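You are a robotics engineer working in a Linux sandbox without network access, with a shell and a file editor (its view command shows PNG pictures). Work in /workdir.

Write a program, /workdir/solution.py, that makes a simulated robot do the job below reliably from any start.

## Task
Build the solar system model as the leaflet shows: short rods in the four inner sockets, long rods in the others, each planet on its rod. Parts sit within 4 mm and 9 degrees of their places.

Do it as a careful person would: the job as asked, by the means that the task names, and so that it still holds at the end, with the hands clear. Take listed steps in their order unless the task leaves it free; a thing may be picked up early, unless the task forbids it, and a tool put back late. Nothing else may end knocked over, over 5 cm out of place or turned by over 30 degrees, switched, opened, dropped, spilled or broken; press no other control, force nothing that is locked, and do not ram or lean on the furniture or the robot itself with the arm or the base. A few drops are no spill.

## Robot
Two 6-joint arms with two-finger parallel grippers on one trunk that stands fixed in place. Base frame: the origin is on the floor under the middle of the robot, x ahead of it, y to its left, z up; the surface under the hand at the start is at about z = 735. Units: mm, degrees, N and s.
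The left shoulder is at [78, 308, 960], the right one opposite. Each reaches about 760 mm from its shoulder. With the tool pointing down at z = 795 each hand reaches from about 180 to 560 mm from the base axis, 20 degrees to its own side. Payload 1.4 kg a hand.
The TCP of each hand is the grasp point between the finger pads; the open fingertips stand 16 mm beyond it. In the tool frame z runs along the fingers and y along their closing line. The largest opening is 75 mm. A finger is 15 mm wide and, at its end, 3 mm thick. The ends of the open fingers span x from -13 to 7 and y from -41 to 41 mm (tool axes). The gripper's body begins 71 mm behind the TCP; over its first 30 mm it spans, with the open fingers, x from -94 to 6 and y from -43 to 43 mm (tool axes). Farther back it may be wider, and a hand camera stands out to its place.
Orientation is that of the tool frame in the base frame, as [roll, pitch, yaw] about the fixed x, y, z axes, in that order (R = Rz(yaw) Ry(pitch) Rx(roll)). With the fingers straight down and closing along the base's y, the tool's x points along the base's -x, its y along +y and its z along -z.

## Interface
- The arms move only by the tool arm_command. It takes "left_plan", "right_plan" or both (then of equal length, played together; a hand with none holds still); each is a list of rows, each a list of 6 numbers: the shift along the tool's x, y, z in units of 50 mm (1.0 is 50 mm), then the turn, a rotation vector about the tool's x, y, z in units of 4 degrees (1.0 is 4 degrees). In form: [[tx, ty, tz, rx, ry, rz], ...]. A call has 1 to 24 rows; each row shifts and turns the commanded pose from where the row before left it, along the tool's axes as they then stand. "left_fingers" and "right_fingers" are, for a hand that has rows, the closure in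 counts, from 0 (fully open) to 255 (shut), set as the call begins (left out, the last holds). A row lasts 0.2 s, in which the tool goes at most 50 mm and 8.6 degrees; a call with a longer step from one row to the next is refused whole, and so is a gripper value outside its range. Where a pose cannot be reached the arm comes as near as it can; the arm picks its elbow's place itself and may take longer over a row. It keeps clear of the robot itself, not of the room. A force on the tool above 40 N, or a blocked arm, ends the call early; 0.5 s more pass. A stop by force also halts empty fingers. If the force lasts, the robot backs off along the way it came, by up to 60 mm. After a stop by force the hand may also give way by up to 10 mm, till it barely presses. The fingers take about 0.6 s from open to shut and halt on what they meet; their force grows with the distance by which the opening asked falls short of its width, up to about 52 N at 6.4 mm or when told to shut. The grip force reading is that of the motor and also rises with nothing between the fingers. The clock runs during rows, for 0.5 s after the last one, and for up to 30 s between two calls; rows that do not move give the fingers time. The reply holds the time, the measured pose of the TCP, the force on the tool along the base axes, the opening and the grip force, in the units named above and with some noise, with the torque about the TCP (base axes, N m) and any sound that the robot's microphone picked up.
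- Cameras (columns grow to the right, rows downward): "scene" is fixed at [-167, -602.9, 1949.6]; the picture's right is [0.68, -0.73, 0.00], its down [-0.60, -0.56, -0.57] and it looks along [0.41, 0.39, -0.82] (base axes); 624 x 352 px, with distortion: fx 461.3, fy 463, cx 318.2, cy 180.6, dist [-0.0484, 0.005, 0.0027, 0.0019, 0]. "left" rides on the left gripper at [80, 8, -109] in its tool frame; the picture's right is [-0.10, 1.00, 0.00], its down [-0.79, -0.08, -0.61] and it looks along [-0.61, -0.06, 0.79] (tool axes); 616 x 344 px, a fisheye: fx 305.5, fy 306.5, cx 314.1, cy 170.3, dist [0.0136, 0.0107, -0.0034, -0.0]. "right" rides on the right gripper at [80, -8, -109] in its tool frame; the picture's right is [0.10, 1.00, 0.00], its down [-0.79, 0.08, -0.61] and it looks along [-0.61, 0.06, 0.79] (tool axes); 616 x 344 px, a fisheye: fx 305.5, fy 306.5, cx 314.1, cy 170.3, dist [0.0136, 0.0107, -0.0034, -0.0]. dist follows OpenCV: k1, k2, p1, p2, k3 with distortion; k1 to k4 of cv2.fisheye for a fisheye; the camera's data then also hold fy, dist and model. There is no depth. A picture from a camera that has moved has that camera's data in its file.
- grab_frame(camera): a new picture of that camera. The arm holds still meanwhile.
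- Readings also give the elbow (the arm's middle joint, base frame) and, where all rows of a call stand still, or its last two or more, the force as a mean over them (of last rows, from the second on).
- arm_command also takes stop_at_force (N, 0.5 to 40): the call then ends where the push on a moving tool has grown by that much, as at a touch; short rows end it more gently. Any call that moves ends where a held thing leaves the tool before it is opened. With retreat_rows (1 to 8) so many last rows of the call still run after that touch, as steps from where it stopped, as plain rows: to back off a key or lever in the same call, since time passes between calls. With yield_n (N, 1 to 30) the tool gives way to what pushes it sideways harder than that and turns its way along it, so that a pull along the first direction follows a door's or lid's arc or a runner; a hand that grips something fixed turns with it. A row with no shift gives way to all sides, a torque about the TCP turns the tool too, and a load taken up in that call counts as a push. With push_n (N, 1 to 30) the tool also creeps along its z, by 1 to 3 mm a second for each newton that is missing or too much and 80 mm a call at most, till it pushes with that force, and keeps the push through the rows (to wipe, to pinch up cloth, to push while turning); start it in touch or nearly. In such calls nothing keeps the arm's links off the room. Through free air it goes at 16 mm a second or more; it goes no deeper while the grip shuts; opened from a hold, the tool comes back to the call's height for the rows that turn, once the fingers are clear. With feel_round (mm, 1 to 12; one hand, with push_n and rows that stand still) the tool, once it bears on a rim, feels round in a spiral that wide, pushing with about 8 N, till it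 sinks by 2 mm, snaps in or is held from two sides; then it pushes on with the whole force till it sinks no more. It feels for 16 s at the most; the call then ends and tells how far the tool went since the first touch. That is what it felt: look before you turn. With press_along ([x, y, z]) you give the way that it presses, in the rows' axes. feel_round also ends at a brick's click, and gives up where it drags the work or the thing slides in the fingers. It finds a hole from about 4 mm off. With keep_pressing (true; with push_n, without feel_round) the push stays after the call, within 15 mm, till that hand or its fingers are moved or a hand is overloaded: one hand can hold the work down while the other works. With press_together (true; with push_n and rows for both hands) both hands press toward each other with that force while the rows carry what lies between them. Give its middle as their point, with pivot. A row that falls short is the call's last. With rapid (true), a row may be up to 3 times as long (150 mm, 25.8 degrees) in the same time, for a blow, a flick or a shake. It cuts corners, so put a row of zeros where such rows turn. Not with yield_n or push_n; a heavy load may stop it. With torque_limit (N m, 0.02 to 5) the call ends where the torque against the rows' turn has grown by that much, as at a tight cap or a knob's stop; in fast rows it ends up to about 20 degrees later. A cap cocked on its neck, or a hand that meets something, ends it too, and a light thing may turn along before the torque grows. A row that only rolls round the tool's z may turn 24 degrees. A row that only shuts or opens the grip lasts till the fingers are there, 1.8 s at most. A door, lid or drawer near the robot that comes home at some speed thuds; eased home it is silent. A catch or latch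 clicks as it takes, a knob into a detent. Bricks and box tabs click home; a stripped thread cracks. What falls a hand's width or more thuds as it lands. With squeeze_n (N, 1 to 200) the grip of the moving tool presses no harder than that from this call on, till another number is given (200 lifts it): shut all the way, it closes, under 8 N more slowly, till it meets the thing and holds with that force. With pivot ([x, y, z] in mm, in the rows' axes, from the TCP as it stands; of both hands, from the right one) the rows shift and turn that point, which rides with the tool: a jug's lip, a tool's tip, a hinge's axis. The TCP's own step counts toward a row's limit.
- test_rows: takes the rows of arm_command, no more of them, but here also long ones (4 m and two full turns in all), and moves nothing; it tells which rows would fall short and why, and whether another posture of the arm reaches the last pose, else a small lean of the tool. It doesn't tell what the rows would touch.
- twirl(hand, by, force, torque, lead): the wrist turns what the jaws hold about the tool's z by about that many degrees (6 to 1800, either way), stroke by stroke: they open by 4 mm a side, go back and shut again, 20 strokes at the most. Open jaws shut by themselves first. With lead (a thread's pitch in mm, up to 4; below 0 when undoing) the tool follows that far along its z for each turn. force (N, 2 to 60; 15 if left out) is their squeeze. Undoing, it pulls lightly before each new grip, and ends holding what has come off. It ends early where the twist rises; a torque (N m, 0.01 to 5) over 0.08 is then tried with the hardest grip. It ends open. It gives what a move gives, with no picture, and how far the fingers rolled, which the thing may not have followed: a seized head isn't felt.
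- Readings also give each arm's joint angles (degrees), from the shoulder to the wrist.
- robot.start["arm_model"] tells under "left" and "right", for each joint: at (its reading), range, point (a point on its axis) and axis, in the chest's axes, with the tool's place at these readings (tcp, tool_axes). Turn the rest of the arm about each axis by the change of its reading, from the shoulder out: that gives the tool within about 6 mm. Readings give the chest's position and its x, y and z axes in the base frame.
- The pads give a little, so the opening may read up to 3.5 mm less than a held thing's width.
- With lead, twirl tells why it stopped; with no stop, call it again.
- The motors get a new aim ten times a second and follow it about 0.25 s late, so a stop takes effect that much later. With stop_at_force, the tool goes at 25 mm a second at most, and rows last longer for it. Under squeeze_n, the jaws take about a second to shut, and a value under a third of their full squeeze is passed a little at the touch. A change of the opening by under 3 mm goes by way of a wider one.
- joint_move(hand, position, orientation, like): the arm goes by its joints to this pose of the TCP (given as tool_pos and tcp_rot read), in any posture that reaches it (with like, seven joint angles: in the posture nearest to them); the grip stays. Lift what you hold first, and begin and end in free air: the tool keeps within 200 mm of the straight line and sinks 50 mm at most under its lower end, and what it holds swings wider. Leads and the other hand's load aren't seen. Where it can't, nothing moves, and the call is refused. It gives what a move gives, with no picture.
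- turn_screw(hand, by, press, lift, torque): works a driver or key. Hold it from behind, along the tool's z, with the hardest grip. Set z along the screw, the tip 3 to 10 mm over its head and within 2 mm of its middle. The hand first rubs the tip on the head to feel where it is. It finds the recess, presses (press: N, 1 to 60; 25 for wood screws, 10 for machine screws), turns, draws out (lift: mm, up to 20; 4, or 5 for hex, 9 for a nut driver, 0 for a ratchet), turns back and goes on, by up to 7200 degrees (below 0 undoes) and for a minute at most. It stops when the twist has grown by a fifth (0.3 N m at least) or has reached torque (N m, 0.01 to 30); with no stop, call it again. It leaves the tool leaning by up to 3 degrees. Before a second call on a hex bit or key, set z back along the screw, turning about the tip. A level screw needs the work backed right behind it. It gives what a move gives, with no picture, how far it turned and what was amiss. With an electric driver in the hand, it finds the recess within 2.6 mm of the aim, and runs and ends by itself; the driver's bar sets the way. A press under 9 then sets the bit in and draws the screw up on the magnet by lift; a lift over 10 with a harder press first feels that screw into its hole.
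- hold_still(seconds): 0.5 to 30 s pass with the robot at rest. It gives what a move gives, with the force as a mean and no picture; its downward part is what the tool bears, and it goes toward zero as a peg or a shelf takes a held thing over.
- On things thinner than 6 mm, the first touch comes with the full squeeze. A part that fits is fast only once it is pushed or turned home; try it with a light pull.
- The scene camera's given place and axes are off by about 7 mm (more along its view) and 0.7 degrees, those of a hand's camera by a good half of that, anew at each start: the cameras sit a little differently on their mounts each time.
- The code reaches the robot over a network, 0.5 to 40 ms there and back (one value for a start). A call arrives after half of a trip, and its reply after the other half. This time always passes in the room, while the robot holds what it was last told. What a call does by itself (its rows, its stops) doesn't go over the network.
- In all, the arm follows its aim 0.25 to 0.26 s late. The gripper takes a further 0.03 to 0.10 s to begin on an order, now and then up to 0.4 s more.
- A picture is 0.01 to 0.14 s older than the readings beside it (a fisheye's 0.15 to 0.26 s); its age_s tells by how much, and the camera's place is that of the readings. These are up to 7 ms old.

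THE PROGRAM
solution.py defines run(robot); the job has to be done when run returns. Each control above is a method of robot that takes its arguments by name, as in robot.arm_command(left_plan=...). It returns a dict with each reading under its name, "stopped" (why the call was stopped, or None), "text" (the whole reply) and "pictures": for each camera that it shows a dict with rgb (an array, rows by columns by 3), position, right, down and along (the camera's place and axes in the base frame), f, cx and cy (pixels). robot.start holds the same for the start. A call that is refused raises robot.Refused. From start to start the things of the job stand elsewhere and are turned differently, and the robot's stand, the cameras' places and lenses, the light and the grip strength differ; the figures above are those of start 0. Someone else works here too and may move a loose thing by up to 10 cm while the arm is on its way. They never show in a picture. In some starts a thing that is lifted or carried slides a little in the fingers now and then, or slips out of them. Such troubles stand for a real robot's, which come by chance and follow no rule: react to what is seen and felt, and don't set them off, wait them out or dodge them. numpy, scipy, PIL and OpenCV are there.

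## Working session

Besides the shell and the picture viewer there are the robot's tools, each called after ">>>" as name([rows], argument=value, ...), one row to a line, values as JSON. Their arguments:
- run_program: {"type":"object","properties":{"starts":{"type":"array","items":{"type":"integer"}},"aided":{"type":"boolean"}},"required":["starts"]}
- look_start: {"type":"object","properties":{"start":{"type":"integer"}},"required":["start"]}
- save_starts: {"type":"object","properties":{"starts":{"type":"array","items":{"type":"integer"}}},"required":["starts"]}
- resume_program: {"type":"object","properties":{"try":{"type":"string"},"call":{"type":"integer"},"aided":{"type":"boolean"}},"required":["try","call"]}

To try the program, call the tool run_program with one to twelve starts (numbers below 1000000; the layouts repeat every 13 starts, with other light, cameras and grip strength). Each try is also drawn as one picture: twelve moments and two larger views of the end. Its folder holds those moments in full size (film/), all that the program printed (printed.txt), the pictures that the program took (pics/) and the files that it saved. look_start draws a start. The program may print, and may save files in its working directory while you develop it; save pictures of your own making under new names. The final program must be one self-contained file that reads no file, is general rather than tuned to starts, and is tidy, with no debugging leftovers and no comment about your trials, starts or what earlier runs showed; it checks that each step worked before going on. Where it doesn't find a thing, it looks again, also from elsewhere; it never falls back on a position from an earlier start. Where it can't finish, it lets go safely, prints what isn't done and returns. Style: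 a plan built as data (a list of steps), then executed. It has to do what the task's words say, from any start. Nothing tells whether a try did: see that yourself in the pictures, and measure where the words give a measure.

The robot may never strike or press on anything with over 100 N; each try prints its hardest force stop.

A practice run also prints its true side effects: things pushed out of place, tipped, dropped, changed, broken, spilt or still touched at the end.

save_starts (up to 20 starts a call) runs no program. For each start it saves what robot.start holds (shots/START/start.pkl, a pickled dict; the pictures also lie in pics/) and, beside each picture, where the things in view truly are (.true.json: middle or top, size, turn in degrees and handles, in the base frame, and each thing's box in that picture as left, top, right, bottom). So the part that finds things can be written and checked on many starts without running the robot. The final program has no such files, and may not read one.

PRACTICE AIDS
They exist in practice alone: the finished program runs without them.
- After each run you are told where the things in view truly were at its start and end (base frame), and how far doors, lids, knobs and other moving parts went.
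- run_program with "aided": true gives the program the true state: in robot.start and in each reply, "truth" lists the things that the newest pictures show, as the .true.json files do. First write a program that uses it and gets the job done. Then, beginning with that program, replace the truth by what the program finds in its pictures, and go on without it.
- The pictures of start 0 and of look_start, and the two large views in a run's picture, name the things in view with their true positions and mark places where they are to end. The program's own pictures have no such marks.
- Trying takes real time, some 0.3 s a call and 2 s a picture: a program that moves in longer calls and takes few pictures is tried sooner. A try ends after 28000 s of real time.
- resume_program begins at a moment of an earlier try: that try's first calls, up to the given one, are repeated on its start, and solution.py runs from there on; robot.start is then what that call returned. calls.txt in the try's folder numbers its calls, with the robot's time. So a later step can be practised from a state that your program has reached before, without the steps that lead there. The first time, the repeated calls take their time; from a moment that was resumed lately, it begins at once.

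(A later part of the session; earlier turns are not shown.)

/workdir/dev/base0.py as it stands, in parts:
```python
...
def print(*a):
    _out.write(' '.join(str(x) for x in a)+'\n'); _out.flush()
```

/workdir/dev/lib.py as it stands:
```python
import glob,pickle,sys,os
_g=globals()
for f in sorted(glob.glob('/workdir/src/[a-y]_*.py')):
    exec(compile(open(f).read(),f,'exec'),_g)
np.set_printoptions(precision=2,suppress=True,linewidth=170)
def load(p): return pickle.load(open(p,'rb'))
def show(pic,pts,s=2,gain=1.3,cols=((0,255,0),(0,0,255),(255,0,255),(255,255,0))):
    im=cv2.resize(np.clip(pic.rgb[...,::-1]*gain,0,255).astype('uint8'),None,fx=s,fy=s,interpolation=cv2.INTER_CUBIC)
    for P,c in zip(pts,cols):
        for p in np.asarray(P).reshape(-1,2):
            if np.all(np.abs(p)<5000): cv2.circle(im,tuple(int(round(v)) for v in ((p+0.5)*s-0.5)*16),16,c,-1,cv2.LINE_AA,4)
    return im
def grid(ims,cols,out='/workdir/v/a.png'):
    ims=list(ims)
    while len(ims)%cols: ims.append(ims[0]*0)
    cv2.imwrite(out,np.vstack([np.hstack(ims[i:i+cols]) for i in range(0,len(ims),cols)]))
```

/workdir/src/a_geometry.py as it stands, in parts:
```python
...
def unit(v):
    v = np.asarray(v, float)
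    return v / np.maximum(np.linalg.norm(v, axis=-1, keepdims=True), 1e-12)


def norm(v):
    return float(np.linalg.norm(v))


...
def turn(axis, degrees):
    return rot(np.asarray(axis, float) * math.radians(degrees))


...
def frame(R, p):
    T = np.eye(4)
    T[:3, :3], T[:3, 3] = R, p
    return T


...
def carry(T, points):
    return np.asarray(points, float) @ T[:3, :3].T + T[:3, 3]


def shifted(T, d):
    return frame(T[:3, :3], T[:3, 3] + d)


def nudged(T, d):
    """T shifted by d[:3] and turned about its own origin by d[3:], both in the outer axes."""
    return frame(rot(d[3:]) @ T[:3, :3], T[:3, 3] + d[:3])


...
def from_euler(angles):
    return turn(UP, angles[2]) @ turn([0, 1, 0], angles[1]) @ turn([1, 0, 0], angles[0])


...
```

View /workdir/v/a.png

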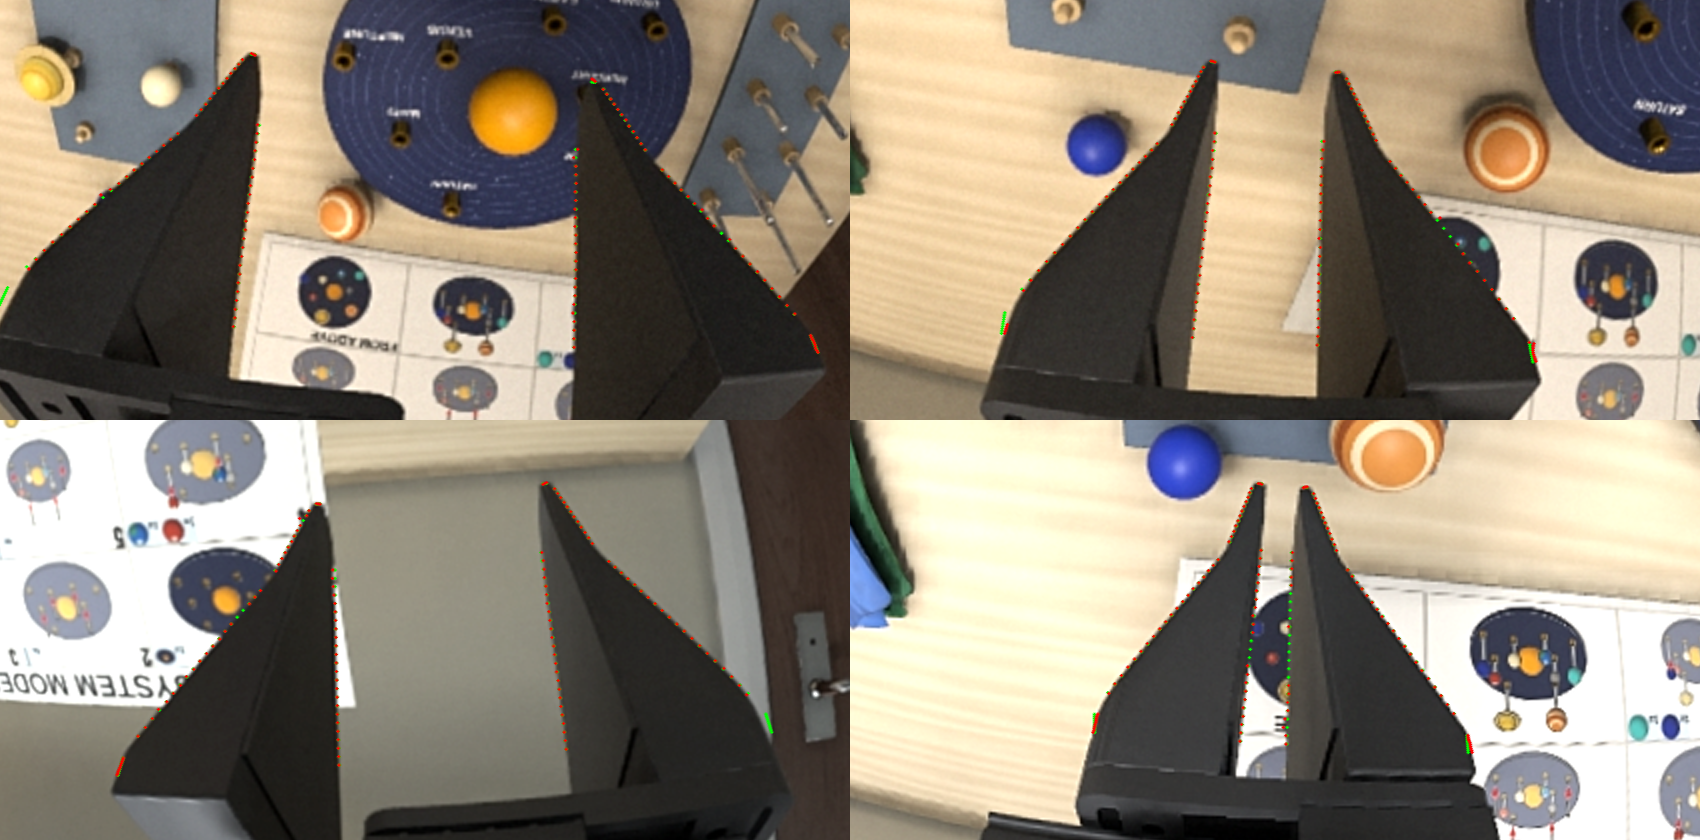

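```bash
cd /workdir; cat > dev/m4.py <<'E'
from lib import *
from scipy.optimize import least_squares
D=load('dev/poses.pkl'); MO=load('dev/mounts.pkl')
def fk(m,q):
    T=np.eye(4); axes=[]
    for i in range(7):
        if i==2: continue
        a=unit(m['axis'][i]); p=np.array(m['point'][i])+[0,0,960]; R=turn(a,q[i]-m['at'][i])
        axes.append((carry(T,p),T[:3,:3]@a))
        T=T@frame(R,p-R@p)
    u,_,vt=np.linalg.svd(np.array(m['tool_axes']).T)
    return T@frame(u@vt,np.array(m['tcp'])+[0,0,960]),axes
for st in (0,5,7):
  M=load(f'shots/{st}/start.pkl')['arm_model']
  for h in('right','left'):
    ds=[d for d in D if d['st']==st and d['h']==h]
    rows=[]; prev=None
    for d in ds:
        q=np.array(d['read'][h+'_joint angles'])
        tt=frame(from_euler(d['read'][h+'_tcp_rot']),d['read'][h+'_tool_pos'])
        F,ax=fk(M[h],q)
        true=nudged(d['B'],np.array([0,0,0,0,0,YAW/57.3 if (YAW:=0) else 0]))@inv(d['T'])@inv(shifted(MO[st,h],[-.8,0,1.5]))
        J=np.array([np.concatenate([np.cross(a,tt[:3,3]-p),a]) for p,a in ax]).T
        dq=np.degrees(np.linalg.solve(J,gap(true,tt)))
        q=np.delete(q,2)
        rows.append(np.concatenate([dq,q,gap(true,tt)[:3]]))
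        if (st,h) in((0,'left'),(5,'right')): print(d['tag'].ljust(6),dq,q.round().astype(int),(q-prev).round(1) if prev is not None else '')
        prev=q
    rows=np.array(rows); print(st,h,rows[:,:6].mean(0),rows[:,:6].std(0),rows[:,12:].mean(0),rows[:,12:].std(0))
E
python3 dev/m4.py
```

```text
0 right [ 1.1  -0.57  0.88 -1.39  1.8   1.59] [0.48 1.01 1.43 0.91 0.65 0.42] [-0.23  3.91 -0.87] [2.84 1.22 0.98]
       [  0.57  -7.1   13.48 -10.85  -1.23  -0.18] [47 55 46 73 94 37] 
       [ 0.09 -3.24  4.94 -6.01 -1.71 -0.75] [ 31  37  75  53  82 -21] [-16.  -18.5  29.  -20.3 -11.2 -57.9]
       [ 0.51 -4.02  6.61 -7.38 -1.86 -0.61] [ 52  31  89  39 109  41] [ 21.4  -5.6  13.8 -14.1  26.5  61.9]
       [ 0.7  -4.77  8.19 -7.91 -1.34 -0.23] [45 40 64 66 91  2] [ -7.3   9.5 -24.7  27.1 -17.5 -38.9]
small  [ 0.74 -5.08  8.82 -8.35 -1.32 -0.21] [45 41 63 67 91  2] [-0.4  0.9 -1.6  0.6 -0.1 -0.4]
small  [ 0.71 -4.97  8.62 -8.25 -1.34 -0.26] [44 41 63 67 91  1] [-0.3 -0.1  0.1 -0.1  0.  -0.3]
small  [ 0.42 -5.06  8.85 -8.34 -1.33 -0.25] [45 42 62 67 91  1] [ 0.3  0.7 -1.1  0.5  0.   0.1]
       [  0.76 -15.97  25.28 -19.14  -1.28  -0.31] [42 68 24 87 91 24] [ -3.3  26.1 -37.8  20.1   0.   22.3]
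       [  0.24  -6.26  12.68 -10.7   -1.63  -0.42] [47 33 76 62 94 22] [  5.8 -35.3  51.9 -25.2   2.7  -1.4]
       [ 0.27 -3.53  5.16 -6.06 -1.89 -0.57] [48 24 96 38 98 28] [  0.6  -8.5  20.3 -23.6   4.6   6. ]
       [ 0.03 -2.81  4.25 -5.21 -1.7  -1.04] [ 25  39  74  53  71 -58] [-22.9  15.1 -22.4  14.7 -27.8 -85.7]
small  [ 0.02 -2.88  4.4  -5.28 -1.68 -1.1 ] [ 25  40  72  54  71 -58] [-0.2  0.8 -1.7  0.7 -0.1 -0.3]
small  [ 0.02 -2.78  4.19 -5.21 -1.73 -1.11] [ 24  40  72  54  70 -59] [-0.5  0.   0.1  0.3 -0.2 -0.8]
small  [-0.28 -2.87  4.41 -5.37 -1.77 -1.09] [ 25  41  71  54  70 -58] [ 0.4  0.4 -0.7  0.3  0.   0.2]
       [-0.58 -2.63  3.6  -4.72 -2.5  -1.53] [ 27  33  87  38  73 -36] [  2.3  -7.8  15.9 -15.9   2.9  22.7]
       [ 0.47 -6.22 11.43 -9.63 -1.55 -0.3 ] [ 43  50  50  73  85 -35] [ 16.2  16.7 -37.6  34.7  11.7   0.4]
       [ 0.57 -4.58  8.37 -8.1  -1.53 -0.28] [49 45 65 56 98 30] [  5.9  -4.1  15.3 -17.5  13.1  65.2]
       [ 0.77 -4.11  7.15 -7.45 -1.42 -0.17] [49 39 75 50 95 13] [ -0.4  -6.3  10.2  -5.5  -2.9 -17.2]
small  [ 0.85 -4.24  7.37 -7.58 -1.35 -0.17] [48 39 75 50 95 12] [-0.3  0.1 -0.2  0.1  0.  -0.3]
small  [ 0.83 -4.07  7.11 -7.4  -1.35 -0.14] [48 39 76 50 95 12] [-0.4 -0.2  0.5 -0.4 -0.1 -0.3]
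small  [ 0.53 -4.2   7.48 -7.53 -1.49 -0.18] [48 39 75 50 95 12] [ 0.3  0.1 -0.6  0.1  0.   0. ]
       [ 1.02 -4.66  8.26 -8.   -1.47  0.11] [ 62  38  72  57 110  62] [14.2 -1.  -2.5  7.2 15.2 49.4]
       [ 0.68 -4.84  8.57 -8.13 -1.56 -0.32] [ 48  41  68  56 106  56] [-14.9   3.3  -4.   -1.7  -3.8  -5.8]
0 left [ 0.43 -4.82  8.23 -7.94 -1.57 -0.48] [0.39 2.65 4.47 2.89 0.27 0.41] [-3.07 -7.06  1.64] [5.22 3.81 5.81]
       [-1.63  2.99 -2.99  5.06  1.73  0.43] [ 47  13 113  37  99  40] 
       [-1.15  2.79 -2.89  4.75  1.83  0.82] [ 45  16  98  61  89 -13] [ -1.8   2.2 -15.   23.6  -9.8 -53. ]
       [-0.85  2.78 -3.11  5.05  1.78  1.14] [ 36  20  99  50  84 -35] [ -8.7   4.2   0.7 -10.6  -5.6 -21.4]
       [-2.21  3.15 -2.68  4.62  1.79 -0.2 ] [ 59   9 116  40 112  58] [ 22.9 -10.7  17.3 -10.3  28.1  92.8]
small  [-1.89  3.14 -2.75  4.72  1.81  0.01] [ 59   9 116  40 112  58] [-0.3 -0.1  0.1 -0.1  0.  -0.1]
small  [-2.05  2.97 -2.53  4.58  1.83 -0.05] [ 59   9 116  40 112  58] [ 0.2  0.2 -0.4  0.2  0.   0. ]
small  [-1.91  3.13 -2.63  4.53  1.65 -0.12] [ 59   9 117  40 112  58] [-0.3 -0.2  0.7 -0.1  0.  -0.3]
       [-1.07  2.81 -2.98  4.89  1.93  0.8 ] [ 46  17  95  62  89 -10] [-12.7   8.1 -22.2  22.2 -23.2 -67.4]
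       [-0.75  2.81 -3.09  5.13  2.07  0.91] [ 37  23  91  59  88 -12] [-9.   5.7 -3.9 -3.  -1.  -2. ]
       [-1.49  2.84 -3.56  5.31  1.51  0.45] [40 27 91 58 90  0] [ 3.2  4.3  0.5 -0.9  2.1 11.7]
       [-1.54  3.16 -4.14  5.71  1.85  0.58] [45 30 88 60 91 36] [ 4.2  3.  -3.5  2.4  1.  36.4]
small  [-1.38  3.22 -4.26  5.8   1.87  0.65] [44 31 87 61 91 36] [-0.2  0.7 -1.1  0.5  0.  -0.1]
small  [-1.54  3.18 -4.26  5.78  1.86  0.66] [45 31 86 61 91 36] [ 0.2  0.7 -1.1  0.4  0.   0.1]
small  [-1.18  3.27 -4.34  5.75  1.86  0.7 ] [44 31 86 61 91 36] [-0.3 -0.1  0.4 -0.1  0.  -0.2]
       [-1.15  4.29 -6.83  7.02  1.95  0.85] [43 46 57 82 89 21] [ -1.6  14.5 -28.9  20.5  -2.1 -14.8]
       [-2.7   3.26 -2.11  3.92  1.52 -0.6 ] [ 65  -1 130  37 113  49] [ 22.2 -46.9  73.2 -44.9  24.6  28.1]
       [-1.68  3.13 -2.35  4.08  1.83  0.15] [ 56   1 121  45 104  45] [-9.2  1.7 -8.9  8.3 -9.7 -4.7]
       [-0.68  2.64 -2.25  4.13  1.72  1.23] [ 32   7 118  41  72 -57] [ -23.3    6.7   -3.3   -4.4  -31.6 -101.3]
small  [-0.67  2.57 -2.16  4.05  1.64  1.22] [ 32   8 117  41  72 -57] [-0.5  0.8 -1.1  0.4 -0.1 -0.4]
small  [-0.99  2.55 -2.2   4.17  1.58  1.08] [ 32   8 117  41  72 -57] [ 0.3  0.3 -0.3  0.   0.   0. ]
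small  [-0.64  2.62 -2.1   3.93  1.63  1.23] [ 31   8 117  41  72 -58] [-1.  -0.1  0.   0.1 -0.2 -0.8]
       [-0.29  2.87 -2.28  3.95  1.68  1.54] [ 26   7 122  35  78 -30] [-4.7 -1.6  5.3 -5.9  5.9 28.2]
       [-1.4   2.71 -2.83  4.57  1.44  0.61] [ 40  17 104  55  90 -11] [ 13.5  10.2 -17.9  19.7  12.2  18.7]
5 right [-1.34  3.   -3.1   4.85  1.75  0.61] [0.57 0.36 1.06 0.77 0.15 0.53] [  3.88 -13.75  -4.1 ] [4.78 2.1  2.65]
5 left [ 1.47 -3.84  5.15 -6.37 -1.34 -2.7 ] [0.53 0.79 2.09 1.44 0.21 0.56] [ -4.65 -11.39   2.36] [5.72 1.85 3.52]
7 right [ 3.   -2.24  3.19 -4.16  2.93  5.08] [0.79 1.42 2.28 1.73 0.82 0.55] [-8.27 13.11  1.85] [1.66 2.83 1.87]
7 left [-0.2   2.12 -2.67  2.68  2.66 -2.02] [0.65 1.25 1.92 1.18 0.45 0.76] [ 6.26  8.59 -1.38] [1.31 4.15 1.57]
```

```bash
cd /workdir; cat > dev/m5.py <<'E'
from lib import *
exec(open('dev/m4.py').read().split('for st in')[0])
def feats(tt,ax,force,which):
    J=np.array([np.concatenate([np.cross(a,tt[:3,3]-p),a]) for p,a in ax]).T/57.3
    R=tt[:3,:3]; Z=np.zeros((3,3)); cols=[]; pr=[]
    if 'j' in which: cols.append(J); pr+=[3]*6
    if 't' in which: cols.append(np.block([[R,Z],[Z,R/57.3]])); pr+=[8]*3+[4]*3
    if 'w' in which: cols.append(np.block([[np.eye(3),np.cross(UP,tt[:3,3]-[430,0,750])[:,None]/57.3],[Z,UP[:,None]/57.3]])); pr+=[.5,.5,.5,.3]
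    if 'W' in which: cols.append(np.block([[np.eye(3),Z],[Z,np.eye(3)/57.3]])); pr+=[10]*3+[4]*3
    if 'l' in which:
        c=[np.concatenate([unit(ax[i+1][0]-ax[i][0]),np.zeros(3)]) for i in (1,2)]; cols.append(np.array(c).T); pr+=[8]*2
    if 'g' in which:
        ms=[(1.5,(ax[1][0]+ax[2][0])/2,1),(1.0,(ax[2][0]+ax[3][0])/2,2),(.4,ax[4][0],3),(0.9,tt[:3,3]-R[:,2]*100,5)]
        tq=np.array([sum(m*9.8*np.cross(c-p,-UP)@a/1000 for m,c,k in ms if k>=j) for j,(p,a) in enumerate(ax)])
        cols.append((J*tq)[:,1:5]); pr+=[.5,.5,2,2]
    if 'f' in which:
        tq=(J*57.3).T@force/1000
        cols.append((J*tq)); pr+=[.5,.5,.5,2,2,2]
    if 'b' in which:
        tq=(J*57.3).T@force/1000
        cols.append((J*np.tanh(tq/np.array([.5,.5,.5,.1,.1,.1])))); pr+=[.3]*6
    return np.hstack(cols),np.array(pr)
S=np.array([1,1,1,57.3*4,57.3*4,57.3*4])
for which in ('jw','tw','W','jtw','jW','jwl','jwg','jtwg','jtwgb','jtwgf','jtWgbl'):
  out=[]
  for st in (0,5,7):
   M=load(f'shots/{st}/start.pkl')['arm_model']
   for h in('right','left'):
    A=[];b=[]
    for d in [d for d in D if d['st']==st and d['h']==h]:
        q=np.array(d['read'][h+'_joint angles'])
        tt=frame(from_euler(d['read'][h+'_tcp_rot']),d['read'][h+'_tool_pos'])
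        F,ax=fk(M[h],q)
        true=d['B']@inv(d['T'])@inv(shifted(MO[st,h],[-.8,0,1.5]))
        a,pr=feats(tt,ax,np.concatenate([d['read'][h+'_force'],np.array(d['read'][h+'_torque'])*1000]),which); A.append(a*S[:,None]); b.append(gap(true,tt)*S)
    A=np.vstack(A);b=np.concatenate(b)
    x=np.linalg.solve(A.T@A+np.diag(0.5/pr**2),A.T@b); r=(b-A@x).reshape(-1,6)/[1,1,1,4,4,4]; out.append(r)
    if which in('jtw','jtwgb'): print('   ',x)
  print(which,np.vstack(out).std(0))
E
python3 dev/m5.py
```

```text
jw [1.61 1.86 2.48 0.37 0.37 0.18]
tw [3.05 2.1  3.32 1.47 1.92 0.23]
W [3.99 2.86 3.16 0.54 0.81 0.25]
    [ 0.48  0.    0.35 -1.11  1.26 -0.44 -1.45  0.23 -0.42  0.25 -0.08 -0.82  0.54  1.4   0.39 -2.23]
    [ 0.48 -3.94  6.03 -6.76 -1.28  1.11  3.84 -0.05  1.06 -0.01  0.    0.21  1.01 -0.23 -0.42 -1.36]
    [-1.44  1.21 -1.22  4.95  1.45  0.56 -3.07  0.81  1.93  0.3  -0.22 -0.12  3.92  3.19 -0.83 -0.03]
    [ 1.57 -1.14  1.78 -5.49 -1.45 -0.87  1.97  1.64 -2.5  -0.29 -0.28  1.13 -5.18  4.46  0.46 -0.63]
    [ 1.32 -1.11  1.57 -3.27  0.94 -0.45  1.52  2.96 -0.71  0.71 -0.56  0.94 -3.9  -1.83  0.31 -3.07]
    [ 0.58  0.35 -0.52  2.42  2.95  0.48 -2.9   0.66  2.23 -0.03 -0.01 -0.72  3.14 -1.51 -0.46 -2.41]
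jtw [1.43 1.67 2.51 0.36 0.37 0.18]
jW [1.19 1.38 2.05 0.37 0.36 0.18]
jwl [1.65 1.83 2.08 0.37 0.37 0.18]
jwg [1.5  1.82 2.07 0.32 0.33 0.18]
jtwg [1.36 1.63 2.13 0.31 0.3  0.18]
    [ 0.45 -0.76 -1.06 -0.74  1.14 -0.14 -0.25 -0.1   2.12  0.35  0.19 -1.1   0.7   1.5   0.25 -2.16  0.06  0.25  0.71  0.97  0.08 -0.03 -0.03  0.   -0.01 -0.04]
    [ 0.46 -0.42  1.27 -6.61 -1.35  1.42  6.77  0.15  4.23 -0.13  0.74  0.32 -0.96  1.46 -0.01 -1.6  -0.34  0.73  1.15  4.17  0.11  0.6  -0.44  0.55 -0.02  0.03]
    [-1.38  3.36 -4.46  4.89  1.45  0.82 -4.24  1.04  1.94  0.44 -0.3   0.01  1.61  1.17  0.09  0.3  -0.22  0.62 -0.29 -0.72 -0.    0.07 -0.22  0.18  0.   -0.11]
    [ 1.69 -5.03  3.97 -4.91 -1.24 -0.56  5.56  1.84  3.46 -0.    0.37  1.32 -2.66  2.41 -0.42 -0.61  0.35 -0.5   1.51  2.14  0.04 -0.13  0.07 -0.06  0.07  0.03]
    [ 1.39 -3.69  4.45 -2.92  1.    0.1   4.01  2.11  4.74  0.63 -0.13  0.23 -2.68 -0.76 -0.14 -3.29  0.21 -0.65  1.45  1.4   0.19 -0.05  0.06 -0.05 -0.01  0.09]
    [ 0.64  1.42 -3.29  2.62  3.05  0.46 -2.46  0.75  3.49  0.09  0.14 -0.72  1.84 -0.49  0.12 -2.33 -0.1   0.5   0.24  0.1   0.2   0.07 -0.1   0.05  0.12  0.03]
jtwgb [1.23 1.5  1.93 0.31 0.29 0.17]
jtwgf [1.22 1.52 1.82 0.3  0.28 0.17]
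jtWgbl [0.94 1.14 1.74 0.27 0.22 0.15]
```

```bash
cd /workdir; python3 - <<'E'
s=open('dev/m5.py').read()
s=s.replace("pr+=[.5,.5,.5,.3]","pr+=[.5,.5,.5,5]")
s=s.replace("    return np.hstack(cols)","""    if 'p' in which:
        d=(tt[:3,3]-[380,0,890])/100
        cols.append(np.vstack([np.kron(np.eye(3),d),np.zeros((3,9))])); pr+=[3]*9
    if 's' in which:
        cols.append(J*(Q-Q0)/57.3); pr+=[3]*6
    if 'r' in which:
        a=ax[0]; r=tt[:3,3]-a[0]; r[2]=0; r=unit(r); B=np.column_stack([r,np.cross(UP,r),UP])
        cols.append(np.block([[B,Z],[Z,B/57.3]])); pr+=[15]*3+[4]*3
    return np.hstack(cols)""")
s=s.replace("F,ax=fk(M[h],q)","F,ax=fk(M[h],q); Q=np.delete(q,2); Q0=np.array([35,30,80,55,90,0])")
s=s.replace("('jw','tw','W','jtw','jW','jwl','jwg','jtwg','jtwgb','jtwgf','jtWgbl')","('jw','jtw','jwg','jws','jwb','jwp','jwr','rw','rwp','jwsb','jwrb','jwrpb','jtwsgb')").replace("in('jtw','jtwgb')","in('jws','jwrb')")
open('dev/m5.py','w').write(s)
E
python3 dev/m5.py
```

```text
jw [1.59 1.83 2.49 0.37 0.37 0.18]
jtw [1.38 1.61 2.52 0.36 0.36 0.18]
jwg [1.51 1.8  2.07 0.32 0.33 0.18]
    [ 0.6   0.52 -0.74 -0.59  1.43 -1.83  0.77  0.63  0.25 -3.03 -0.83  0.22  0.28 -0.21 -0.01 -0.15]
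    [ 0.27 -2.66  5.95 -7.26 -1.12  1.52 -0.53  0.43 -0.06 -2.01  1.63 -7.89 -5.57 -4.32  0.46  0.41]
    [-1.1   2.52 -3.2   4.85  1.65  0.13  1.38  1.12 -0.11 -0.41 -2.2   0.04  1.73  1.47  0.35 -0.44]
    [ 1.37 -2.94  4.11 -5.85 -1.21 -2.11 -2.41  1.95 -0.41 -0.51  1.47 -0.   -2.03 -1.81 -0.12  0.4 ]
    [ 1.53 -2.8   4.12 -4.53  1.21 -0.84 -2.05 -1.65 -0.71 -4.81  0.69 -0.07 -1.47 -1.48  0.14  0.02]
    [ 0.52  1.5  -1.81  2.34  3.    1.64  1.13 -0.92  0.01 -3.   -1.72 -0.07  0.85  0.57 -0.43 -0.56]
jws [1.23 1.4  1.83 0.31 0.31 0.22]
jwb [1.51 1.72 2.26 0.36 0.35 0.17]
jwp [1.1  1.47 1.91 0.35 0.38 0.18]
jwr [1.44 1.68 1.98 0.35 0.37 0.17]
rw [1.91 2.27 3.16 0.4  0.46 0.25]
rwp [1.37 1.58 2.16 0.4  0.46 0.25]
jwsb [1.14 1.25 1.75 0.29 0.28 0.19]
    [-0.51 -0.44  0.63 -2.22  1.33 -1.36  0.82  0.67 -0.   -2.71  0.01 -0.03  0.03 -0.04  0.03  0.01 -1.9   8.36 -0.52 -0.11  1.23  1.34]
    [ -1.77  -8.69   6.3   -6.09  -3.09   1.07  -2.48   2.03  -0.04  -2.03   0.06   0.72  -0.55   0.48   0.01  -0.06  -0.02 -12.45 -36.28   1.83   3.69  -1.32]
    [-1.29  0.12  1.82  4.17  0.94  0.1   2.44  1.97  0.01 -0.37  0.22 -0.03  0.01 -0.05  0.09  0.04 16.81 -2.96  4.92 -0.74 -1.25 -0.32]
    [  3.88   0.83  -0.66  -5.59  -1.82  -2.51  -2.18   1.76   0.    -0.46   0.06  -0.03   0.03  -0.05   0.09  -0.02 -17.6   16.2    4.19   0.52   0.3    2.76]
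    [  0.78   0.38  -0.55  -2.92  -0.15  -0.78  -0.62  -0.49   0.    -4.08   0.12  -0.1    0.11  -0.1   -0.     0.14 -14.34   3.1    0.34  -1.34  -0.38  -0.14]
    [ 0.92 -0.32  0.79  1.84  2.23  1.4   2.45 -1.98 -0.   -3.11  0.29 -0.03 -0.   -0.02  0.11  0.02  6.34  4.44 -0.97  0.76 -0.02  0.87]
jwrb [1.34 1.6  1.78 0.34 0.35 0.15]
jwrpb [0.77 1.08 1.59 0.33 0.35 0.14]
jtwsgb [0.93 1.15 1.43 0.23 0.22 0.2 ]
```

```bash
cd /workdir; cat > dev/m6.py <<'E'
from lib import *
exec(open('dev/m4.py').read().split('for st in')[0])
for st,h in((0,'left'),(7,'right')):
    M=load(f'shots/{st}/start.pkl')['arm_model']
    for d in [d for d in D if d['st']==st and d['h']==h and not d['tag']]:
        q=np.array(d['read'][h+'_joint angles'])
        tt=frame(from_euler(d['read'][h+'_tcp_rot']),d['read'][h+'_tool_pos'])
        F,ax=fk(M[h],q)
        true=d['B']@inv(d['T'])@inv(shifted(MO[st,h],[-.8,0,1.5]))
        g=gap(true,tt); a=ax[1][1]; B=np.column_stack([np.cross(a,UP),a,UP])
        C=np.linalg.inv(d['info']); 
        print(g[:3]@B,np.degrees(g[3:]@B),np.delete(q,2).round().astype(int),tt[:3,3].round().astype(int),np.sqrt(np.diag(C))[3:]*57.3,round(d['share'],2))
E
python3 dev/m6.py
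```

```text
[ 1.24 -8.21 -1.86] [-1.21 -4.46 -0.86] [47 55 46 73 94 37] [372 -59 878] [0.1  0.11 0.09] 0.85
[ 5.43 -5.18  3.38] [-1.46 -4.41 -1.26] [ 31  37  75  53  82 -21] [442  62 893] [0.1  0.09 0.08] 0.87
[ 0.88 -9.1   2.46] [-1.53 -4.6  -1.72] [ 52  31  89  39 109  41] [357 -44 880] [0.09 0.1  0.08] 0.77
[ 2.17 -9.09 -1.23] [-1.29 -4.49 -1.14] [45 40 64 66 91  2] [370 -10 912] [0.12 0.1  0.09] 0.87
[21.99 -9.84 22.13] [-1.28 -9.83 -1.09] [42 68 24 87 91 24] [406 -25 869] [0.11 0.1  0.08] 0.87
[ -8.56  -6.19 -12.49] [-1.54 -4.25 -0.92] [47 33 76 62 94 22] [337  -7 916] [0.11 0.12 0.12] 0.86
[ 1.43 -7.09  3.63] [-1.56 -4.35 -1.47] [48 24 96 38 98 28] [346 -10 890] [0.11 0.14 0.1 ] 0.81
[ 5.39 -4.85  4.89] [-1.41 -4.12 -1.39] [ 25  39  74  53  71 -58] [479  82 882] [0.09 0.12 0.08] 0.85
[ 4.78 -1.72  6.95] [-1.79 -4.19 -1.7 ] [ 27  33  87  38  73 -36] [459  71 874] [0.09 0.11 0.08] 0.85
[ 2.35 -8.17 -1.61] [-1.49 -4.45 -0.97] [ 43  50  50  73  85 -35] [409 -13 907] [0.11 0.13 0.08] 0.9
[ 1.54 -9.06 -0.02] [-1.42 -4.28 -1.2 ] [49 45 65 56 98 30] [375 -61 872] [0.1  0.09 0.08] 0.85
[  1.57 -10.14   0.39] [-1.32 -4.38 -1.32] [49 39 75 50 95 13] [366 -40 876] [0.1  0.1  0.08] 0.84
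[  0.43 -12.67  -0.6 ] [-1.46 -4.44 -1.23] [ 62  38  72  57 110  62] [ 293 -102  896] [0.11 0.12 0.09] 0.82
[  0.15 -10.2    0.99] [-1.43 -4.31 -1.37] [ 48  41  68  56 106  56] [396 -49 890] [0.09 0.09 0.07] 0.85
[ 2.04 13.8  -4.37] [-1.22 -3.88 -2.99] [ 45  46  52  88  92 -29] [360 -37 932] [0.14 0.13 0.08] 0.84
[ 3.9  10.92 -0.99] [-1.35 -3.38 -2.8 ] [45 39 75 57 91 13] [357   8 873] [0.09 0.11 0.07] 0.93
[ 5.7 11.4  1.2] [-1.53 -3.09 -2.84] [ 50  33  85  48 104  47] [349  34 876] [0.09 0.1  0.07] 0.78
[ 8.68 15.12  3.98] [-1.49 -2.97 -3.01] [ 57  12 117  27 103  20] [276  -9 876] [0.09 0.11 0.07] 0.81
[ 1.38 13.77 -1.01] [-1.67 -3.88 -2.22] [42 39 63 75 91 20] [357 -15 930] [0.12 0.13 0.08] 0.95
[-0.79 10.6   2.14] [-1.35 -3.55 -2.73] [ 38  34  82  48  82 -28] [404 -25 877] [0.09 0.1  0.07] 0.86
[-5.25 11.37  2.56] [-1.15 -3.72 -2.66] [ 29  22  95  50  77 -43] [ 394 -107  899] [0.1  0.12 0.11] 0.87
[ 5.36 17.35  2.17] [-1.35 -3.33 -2.54] [ 48   8 112  44  93   3] [281 -62 908] [0.11 0.12 0.11] 0.86
[ 2.51 14.28  1.99] [-1.43 -3.6  -2.57] [ 45  26  95  45  86 -20] [344 -24 881] [0.1  0.12 0.07] 0.86
[11.89 13.49  1.29] [-1.52 -2.93 -2.7 ] [ 60  23 103  36 101  37] [267  43 869] [0.09 0.11 0.07] 0.81
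[ 3.56 15.66  4.56] [-1.44 -3.29 -2.82] [ 49  14 116  24 100  14] [322 -27 874] [0.09 0.11 0.07] 0.77
[ 3.58 13.49  2.05] [-1.39 -3.55 -2.65] [ 46  28  90  46  83 -28] [348   0 888] [0.11 0.1  0.07] 0.89
[ 1.6  17.3   3.13] [-1.35 -3.61 -2.19] [ 38  10 109  44  86 -11] [324 -88 910] [0.11 0.14 0.11] 0.79
[-2.38 14.75  1.58] [-1.14 -3.7  -2.64] [ 37  23  90  54  87 -11] [369 -71 917] [0.12 0.1  0.09] 0.85
```

```bash
cd /workdir; python3 - <<'E'
s=open('dev/m5.py').read()
s=s.replace("        a,pr=feats(","        mm=norm((inv(tt)@d['given'])[:3,3]-np.median([(inv(frame(from_euler(e['read'][h+'_tcp_rot']),e['read'][h+'_tool_pos']))@e['given'])[:3,3] for e in D if e['st']==st and e['h']==h],0))\n        if mm>0.6 and which=='jw': print(st,h,mm,q)\n        a,pr=feats(")
s=s.replace("x=np.linalg.solve(A.T@A+np.diag(0.5/pr**2),A.T@b); r=(b-A@x).reshape(-1,6)/[1,1,1,4,4,4]; out.append(r)",
"""w=np.ones(len(b))
    for _ in range(10):
        x=np.linalg.solve(A.T@(A*w[:,None])+np.diag(0.5/pr**2),A.T@(w*b)); e=np.linalg.norm((b-A@x).reshape(-1,6),axis=1); w=np.repeat(1/(1+(e/3)**2),6)
    r=(b-A@x).reshape(-1,6)/[1,1,1,4,4,4]; out.append(r[e<6])
    if which=='jwb': print(st,h,e.round(1))""").replace("in('jws','jwrb')","in('jwb','jwgb')").replace("'jwb','jwp'","'jwb','jwgb','jwgf','jwp'")
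open('dev/m5.py','w').write(s)
E
python3 dev/m5.py
```

```text
0 right 0.7621523131848841 [ 14.6  13.6   0.  116.   26.7  70.7 -34.8]
0 left 0.6506089412999723 [41.5 68.1  0.  23.9 87.2 91.2 23.6]
0 left 1.1642945923908494 [47.3 32.8  0.  75.8 62.  93.9 22.2]
0 left 0.6746937585938728 [47.9 24.3  0.  96.1 38.4 98.5 28.2]
0 left 1.2517392566517598 [ 25.   39.4   0.   73.7  53.1  70.7 -57.5]
0 left 0.7833006524107851 [ 24.8  40.2   0.   72.   53.8  70.6 -57.8]
0 left 1.1293013522373239 [ 24.3  40.2   0.   72.1  54.1  70.4 -58.6]
0 left 0.8775409108874064 [ 24.7  40.6   0.   71.4  54.4  70.4 -58.4]
0 left 0.8724201301450735 [ 27.   32.8   0.   87.3  38.5  73.3 -35.7]
0 left 0.6925918465688898 [ 43.2  49.5   0.   49.7  73.2  85.  -35.3]
0 left 0.7853577059703869 [ 62.5  38.1   0.   72.4  57.2 110.3  61.5]
0 left 0.7277387714344108 [ 47.6  41.4   0.   68.4  55.5 106.5  55.7]
5 right 0.688279523447219 [ 59.    8.9   0.  116.5  39.6 111.8  57.9]
5 right 0.7128967569645418 [ 55.7   0.6   0.  121.3  45.1 103.5  44.7]
5 left 0.8154947544652353 [43.5 52.7  0.  49.1 81.8 87.2 42.9]
5 left 0.6127067695945267 [ 34.7  20.5   0.  100.1  46.6  87.1 -20. ]
5 left 0.6550652542335573 [49.5 30.7  0.  85.1 59.  93.6 42. ]
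5 left 0.7895237738252334 [56.7 27.7  0.  91.3 53.6 97.9 54.3]
5 left 1.1312331205128898 [56.5 27.8  0.  91.2 53.7 97.9 54.2]
5 left 0.8937927517936876 [56.4 27.7  0.  91.2 53.6 97.9 54. ]
5 left 1.0204517970406868 [56.7 27.8  0.  90.1 54.2 97.9 54.1]
5 left 0.7173277488446193 [ 39.6  15.5   0.   98.2  61.7  86.6 -45.4]
7 right 0.6349921738150911 [42.3 39.2  0.  62.8 74.8 91.3 19.8]
7 left 0.6152869301602844 [41.9 31.6  0.  84.4 59.4 92.5 32.5]
7 left 0.8601536663044717 [ 11.1   5.7   0.  120.5  42.6  68.4 -67.1]
7 left 0.6161744136530476 [ 36.6  48.5   0.   47.1  85.1  92.7 -35.9]
7 left 0.777184429254908 [ 58.    9.8   0.  114.5  42.3 107.6  61.7]
7 left 0.7262577027448679 [ 58.1  10.4   0.  113.6  42.6 107.7  61.6]
jw [1.45 1.66 1.6  0.21 0.16 0.16]
jtw [1.05 1.35 1.74 0.17 0.13 0.17]
jwg [1.34 1.62 0.82 0.21 0.21 0.16]
jws [0.94 1.02 1.   0.2  0.2  0.21]
0 right [1.9 1.6 2.5 2.7 1.9 2.  2.7 2.1 1.2 1.9 1.7 1.4 2.2 1.3 2.  1.4 2.2 1.3 1.6 1.1 1.7 1.2 1.4]
    [ 0.7   0.24 -0.1  -0.93  1.42 -1.69  1.51  1.23  0.63 -2.9   0.04 -0.06  0.06 -0.09  0.02 -0.  ]
0 left [ 5.5  4.1  2.9  1.6  2.3  2.3  2.3 32.1 13.8  5.   4.7  4.7  4.9  6.5  8.1  4.3  2.7  1.4  2.   2.   1.4  3.3  3.2]
    [ 0.56 -3.16  5.35 -6.49 -1.15  1.2  -1.99  1.62 -0.5  -1.59  0.03 -0.02  0.04  0.04  0.01 -0.03]
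5 right [1.7 0.8 2.9 5.  2.9 5.  2.6 1.1 2.6 2.7 2.9 2.9 3.  4.8 5.7 7.3 4.8 3.5 4.  2.4 4.6 5.4 1.7]
    [-1.45  2.12 -1.91  4.66  1.66  0.02  2.48  2.   -0.19 -0.51  0.29 -0.15 -0.13  0.02  0.05  0.01]
5 left [5.3 1.1 5.4 6.6 7.7 8.  8.7 8.1 3.  2.5 1.9 1.3 1.3 1.8 1.2 2.5 2.6 2.7 3.2 4.4 3.  2.4 4. ]
    [ 1.77 -2.72  3.51 -5.87 -1.14 -1.49 -2.27  1.84  0.05 -0.95  0.1  -0.02  0.17 -0.13  0.05  0.  ]
7 right [7.8 5.4 4.  1.3 1.6 2.1 1.8 4.8 3.  3.7 2.3 3.4 3.2 2.5 0.9 3.2 0.6 1.4 1.6 1.9 2.4 4.2 2.2]
    [ 1.72 -2.54  3.54 -4.32  1.26 -0.76 -2.18 -1.75  0.22 -4.73  0.14 -0.19  0.27 -0.17  0.03  0.05]
7 left [1.3 2.4 0.9 1.3 1.5 2.4 1.6 1.7 2.4 4.5 0.6 0.6 0.4 1.3 2.7 1.6 3.8 4.9 3.9 4.4 4.6 1.  1.2]
    [ 0.56  1.05 -0.97  2.15  3.02  2.04  2.33 -1.88  0.1  -3.27  0.29 -0.03 -0.12  0.06  0.11  0.06]
jwb [1.4  1.66 1.57 0.21 0.15 0.15]
    [ 0.69  0.19 -1.13 -0.7   1.4  -1.82  1.26  1.03  0.21 -3.    0.02  0.16  0.49  0.83  0.07 -0.06  0.03 -0.03 -0.   -0.02]
    [ 0.53 -4.84  6.46 -6.45 -1.19  0.99 -1.81  1.47 -0.46 -1.41  0.17 -0.21 -0.59 -1.35  0.04 -0.03  0.05  0.03 -0.01  0.01]
    [-1.47  3.33 -5.22  4.61  1.57 -0.06  2.04  1.65  0.03 -0.57 -0.17  0.72  0.13  2.2   0.25  0.07 -0.16  0.1  -0.18 -0.03]
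    [ 1.78 -5.42  4.16 -5.8  -1.04 -1.18 -2.02  1.63 -0.28 -1.23  0.34 -0.15  0.37 -0.81  0.03 -0.1   0.06 -0.05  0.06 -0.02]
    [ 1.65 -4.29  3.79 -4.4   1.12 -1.18 -1.53 -1.23 -0.26 -5.09  0.19  0.01  0.35 -0.18  0.15 -0.13  0.15 -0.08  0.02  0.07]
    [ 0.56  2.09 -2.69  2.28  3.07  2.03  1.79 -1.45  0.17 -3.27 -0.11  0.33  0.42  0.9   0.3   0.1  -0.15  0.1   0.07  0.06]
jwgb [1.31 1.61 0.84 0.21 0.2  0.15]
jwgf [1.3  1.61 0.83 0.21 0.2  0.15]
jwp [0.92 1.12 0.79 0.17 0.16 0.17]
jwr [1.33 1.48 0.6  0.18 0.16 0.16]
rw [1.2  1.25 1.66 0.26 0.21 0.24]
rwp [0.8  0.96 1.28 0.27 0.3  0.25]
jwsb [0.88 0.94 1.01 0.2  0.19 0.18]
jwrb [1.23 1.46 0.59 0.17 0.15 0.15]
jwrpb [0.57 0.6  0.3  0.16 0.15 0.14]
jtwsgb [0.74 0.92 0.82 0.16 0.15 0.19]
```

```bash
cd /workdir; python3 - <<'E'
s=open('dev/m5.py').read()
import re
s=s.replace("if mm>0.6 and which=='jw'","if 0").replace("if which=='jwb': print(st,h,e.round(1))","")
s=re.sub(r"for which in \(.*\):","for which in ('jwX','jwW','jwWr','jwWg','jwWl','jwWgb','jwWrb','jwWrtgb','jwXgb','jwXrb','wWrb','jwXgbs','jwXgbc'):",s)
s=s.replace("in('jwb','jwgb')","in('jwXgb',)")
s=s.replace("    return np.hstack(cols)","""    if 'X' in which:
        cols.append(np.vstack([np.eye(3),Z])); pr+=[20]*3
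    if 'c' in which:
        cols.append(J*((Q-Q0)/57.3)**2); pr+=[3]*6
    return np.hstack(cols)""")
open('dev/m5.py','w').write(s)
E
python3 dev/m5.py
```

```text
jwX [0.8  0.91 0.81 0.19 0.15 0.18]
jwW [0.78 0.8  0.7  0.16 0.14 0.16]
jwWr [0.73 0.73 0.58 0.14 0.13 0.16]
jwWg [0.71 0.77 0.6  0.12 0.11 0.16]
jwWl [0.72 0.75 0.66 0.16 0.14 0.16]
jwWgb [0.64 0.65 0.58 0.12 0.11 0.14]
jwWrb [0.66 0.63 0.57 0.14 0.12 0.15]
jwWrtgb [0.6  0.6  0.5  0.11 0.08 0.14]
    [ 0.05 -0.92  0.32 -0.37  1.41 -1.82  0.    0.   -0.   -2.36  0.07 -0.08  0.65  0.73  0.06 -0.08  0.08 -0.07 -0.   -0.03  0.19  6.33 -2.74]
    [  0.42  -0.1    2.78  -4.11  -1.25   0.91  -0.01   0.01  -0.    -1.43   0.01  -0.7    0.91   0.8    0.15   0.03  -0.02   0.02  -0.05   0.04 -11.91  10.29  -2.57]
    [-0.93 -1.18  0.32  5.2   1.62  0.04  0.01  0.   -0.   -0.97  0.06 -0.    0.96  1.16  0.1  -0.01 -0.04  0.03 -0.05 -0.05 14.01  7.34 -6.35]
    [  1.    -1.08  -1.69  -4.03  -1.26  -2.31  -0.01   0.    -0.    -0.88   0.13   0.14   0.65   0.55   0.19  -0.07   0.02  -0.04   0.04   0.01 -15.55   7.91  -2.94]
    [  0.46  -1.39   1.09  -2.47   1.31  -0.65  -0.01  -0.    -0.    -3.38   0.08  -0.33   1.18   0.89   0.2   -0.11   0.1   -0.06   0.01   0.05 -15.92  -1.34  -6.28]
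    [ 0.66 -1.    0.91  2.94  3.01  1.61  0.01 -0.   -0.   -2.76  0.04 -0.2   0.91  0.24  0.22 -0.03  0.01 -0.02  0.08  0.05  8.99 -4.98 -6.25]
jwXgb [0.66 0.73 0.69 0.13 0.13 0.16]
jwXrb [0.67 0.63 0.56 0.17 0.15 0.14]
wWrb [0.79 0.86 1.84 0.21 0.2  0.22]
jwXgbs [0.62 0.67 0.66 0.13 0.11 0.16]
jwXgbc [0.6  0.7  0.75 0.14 0.12 0.16]
```

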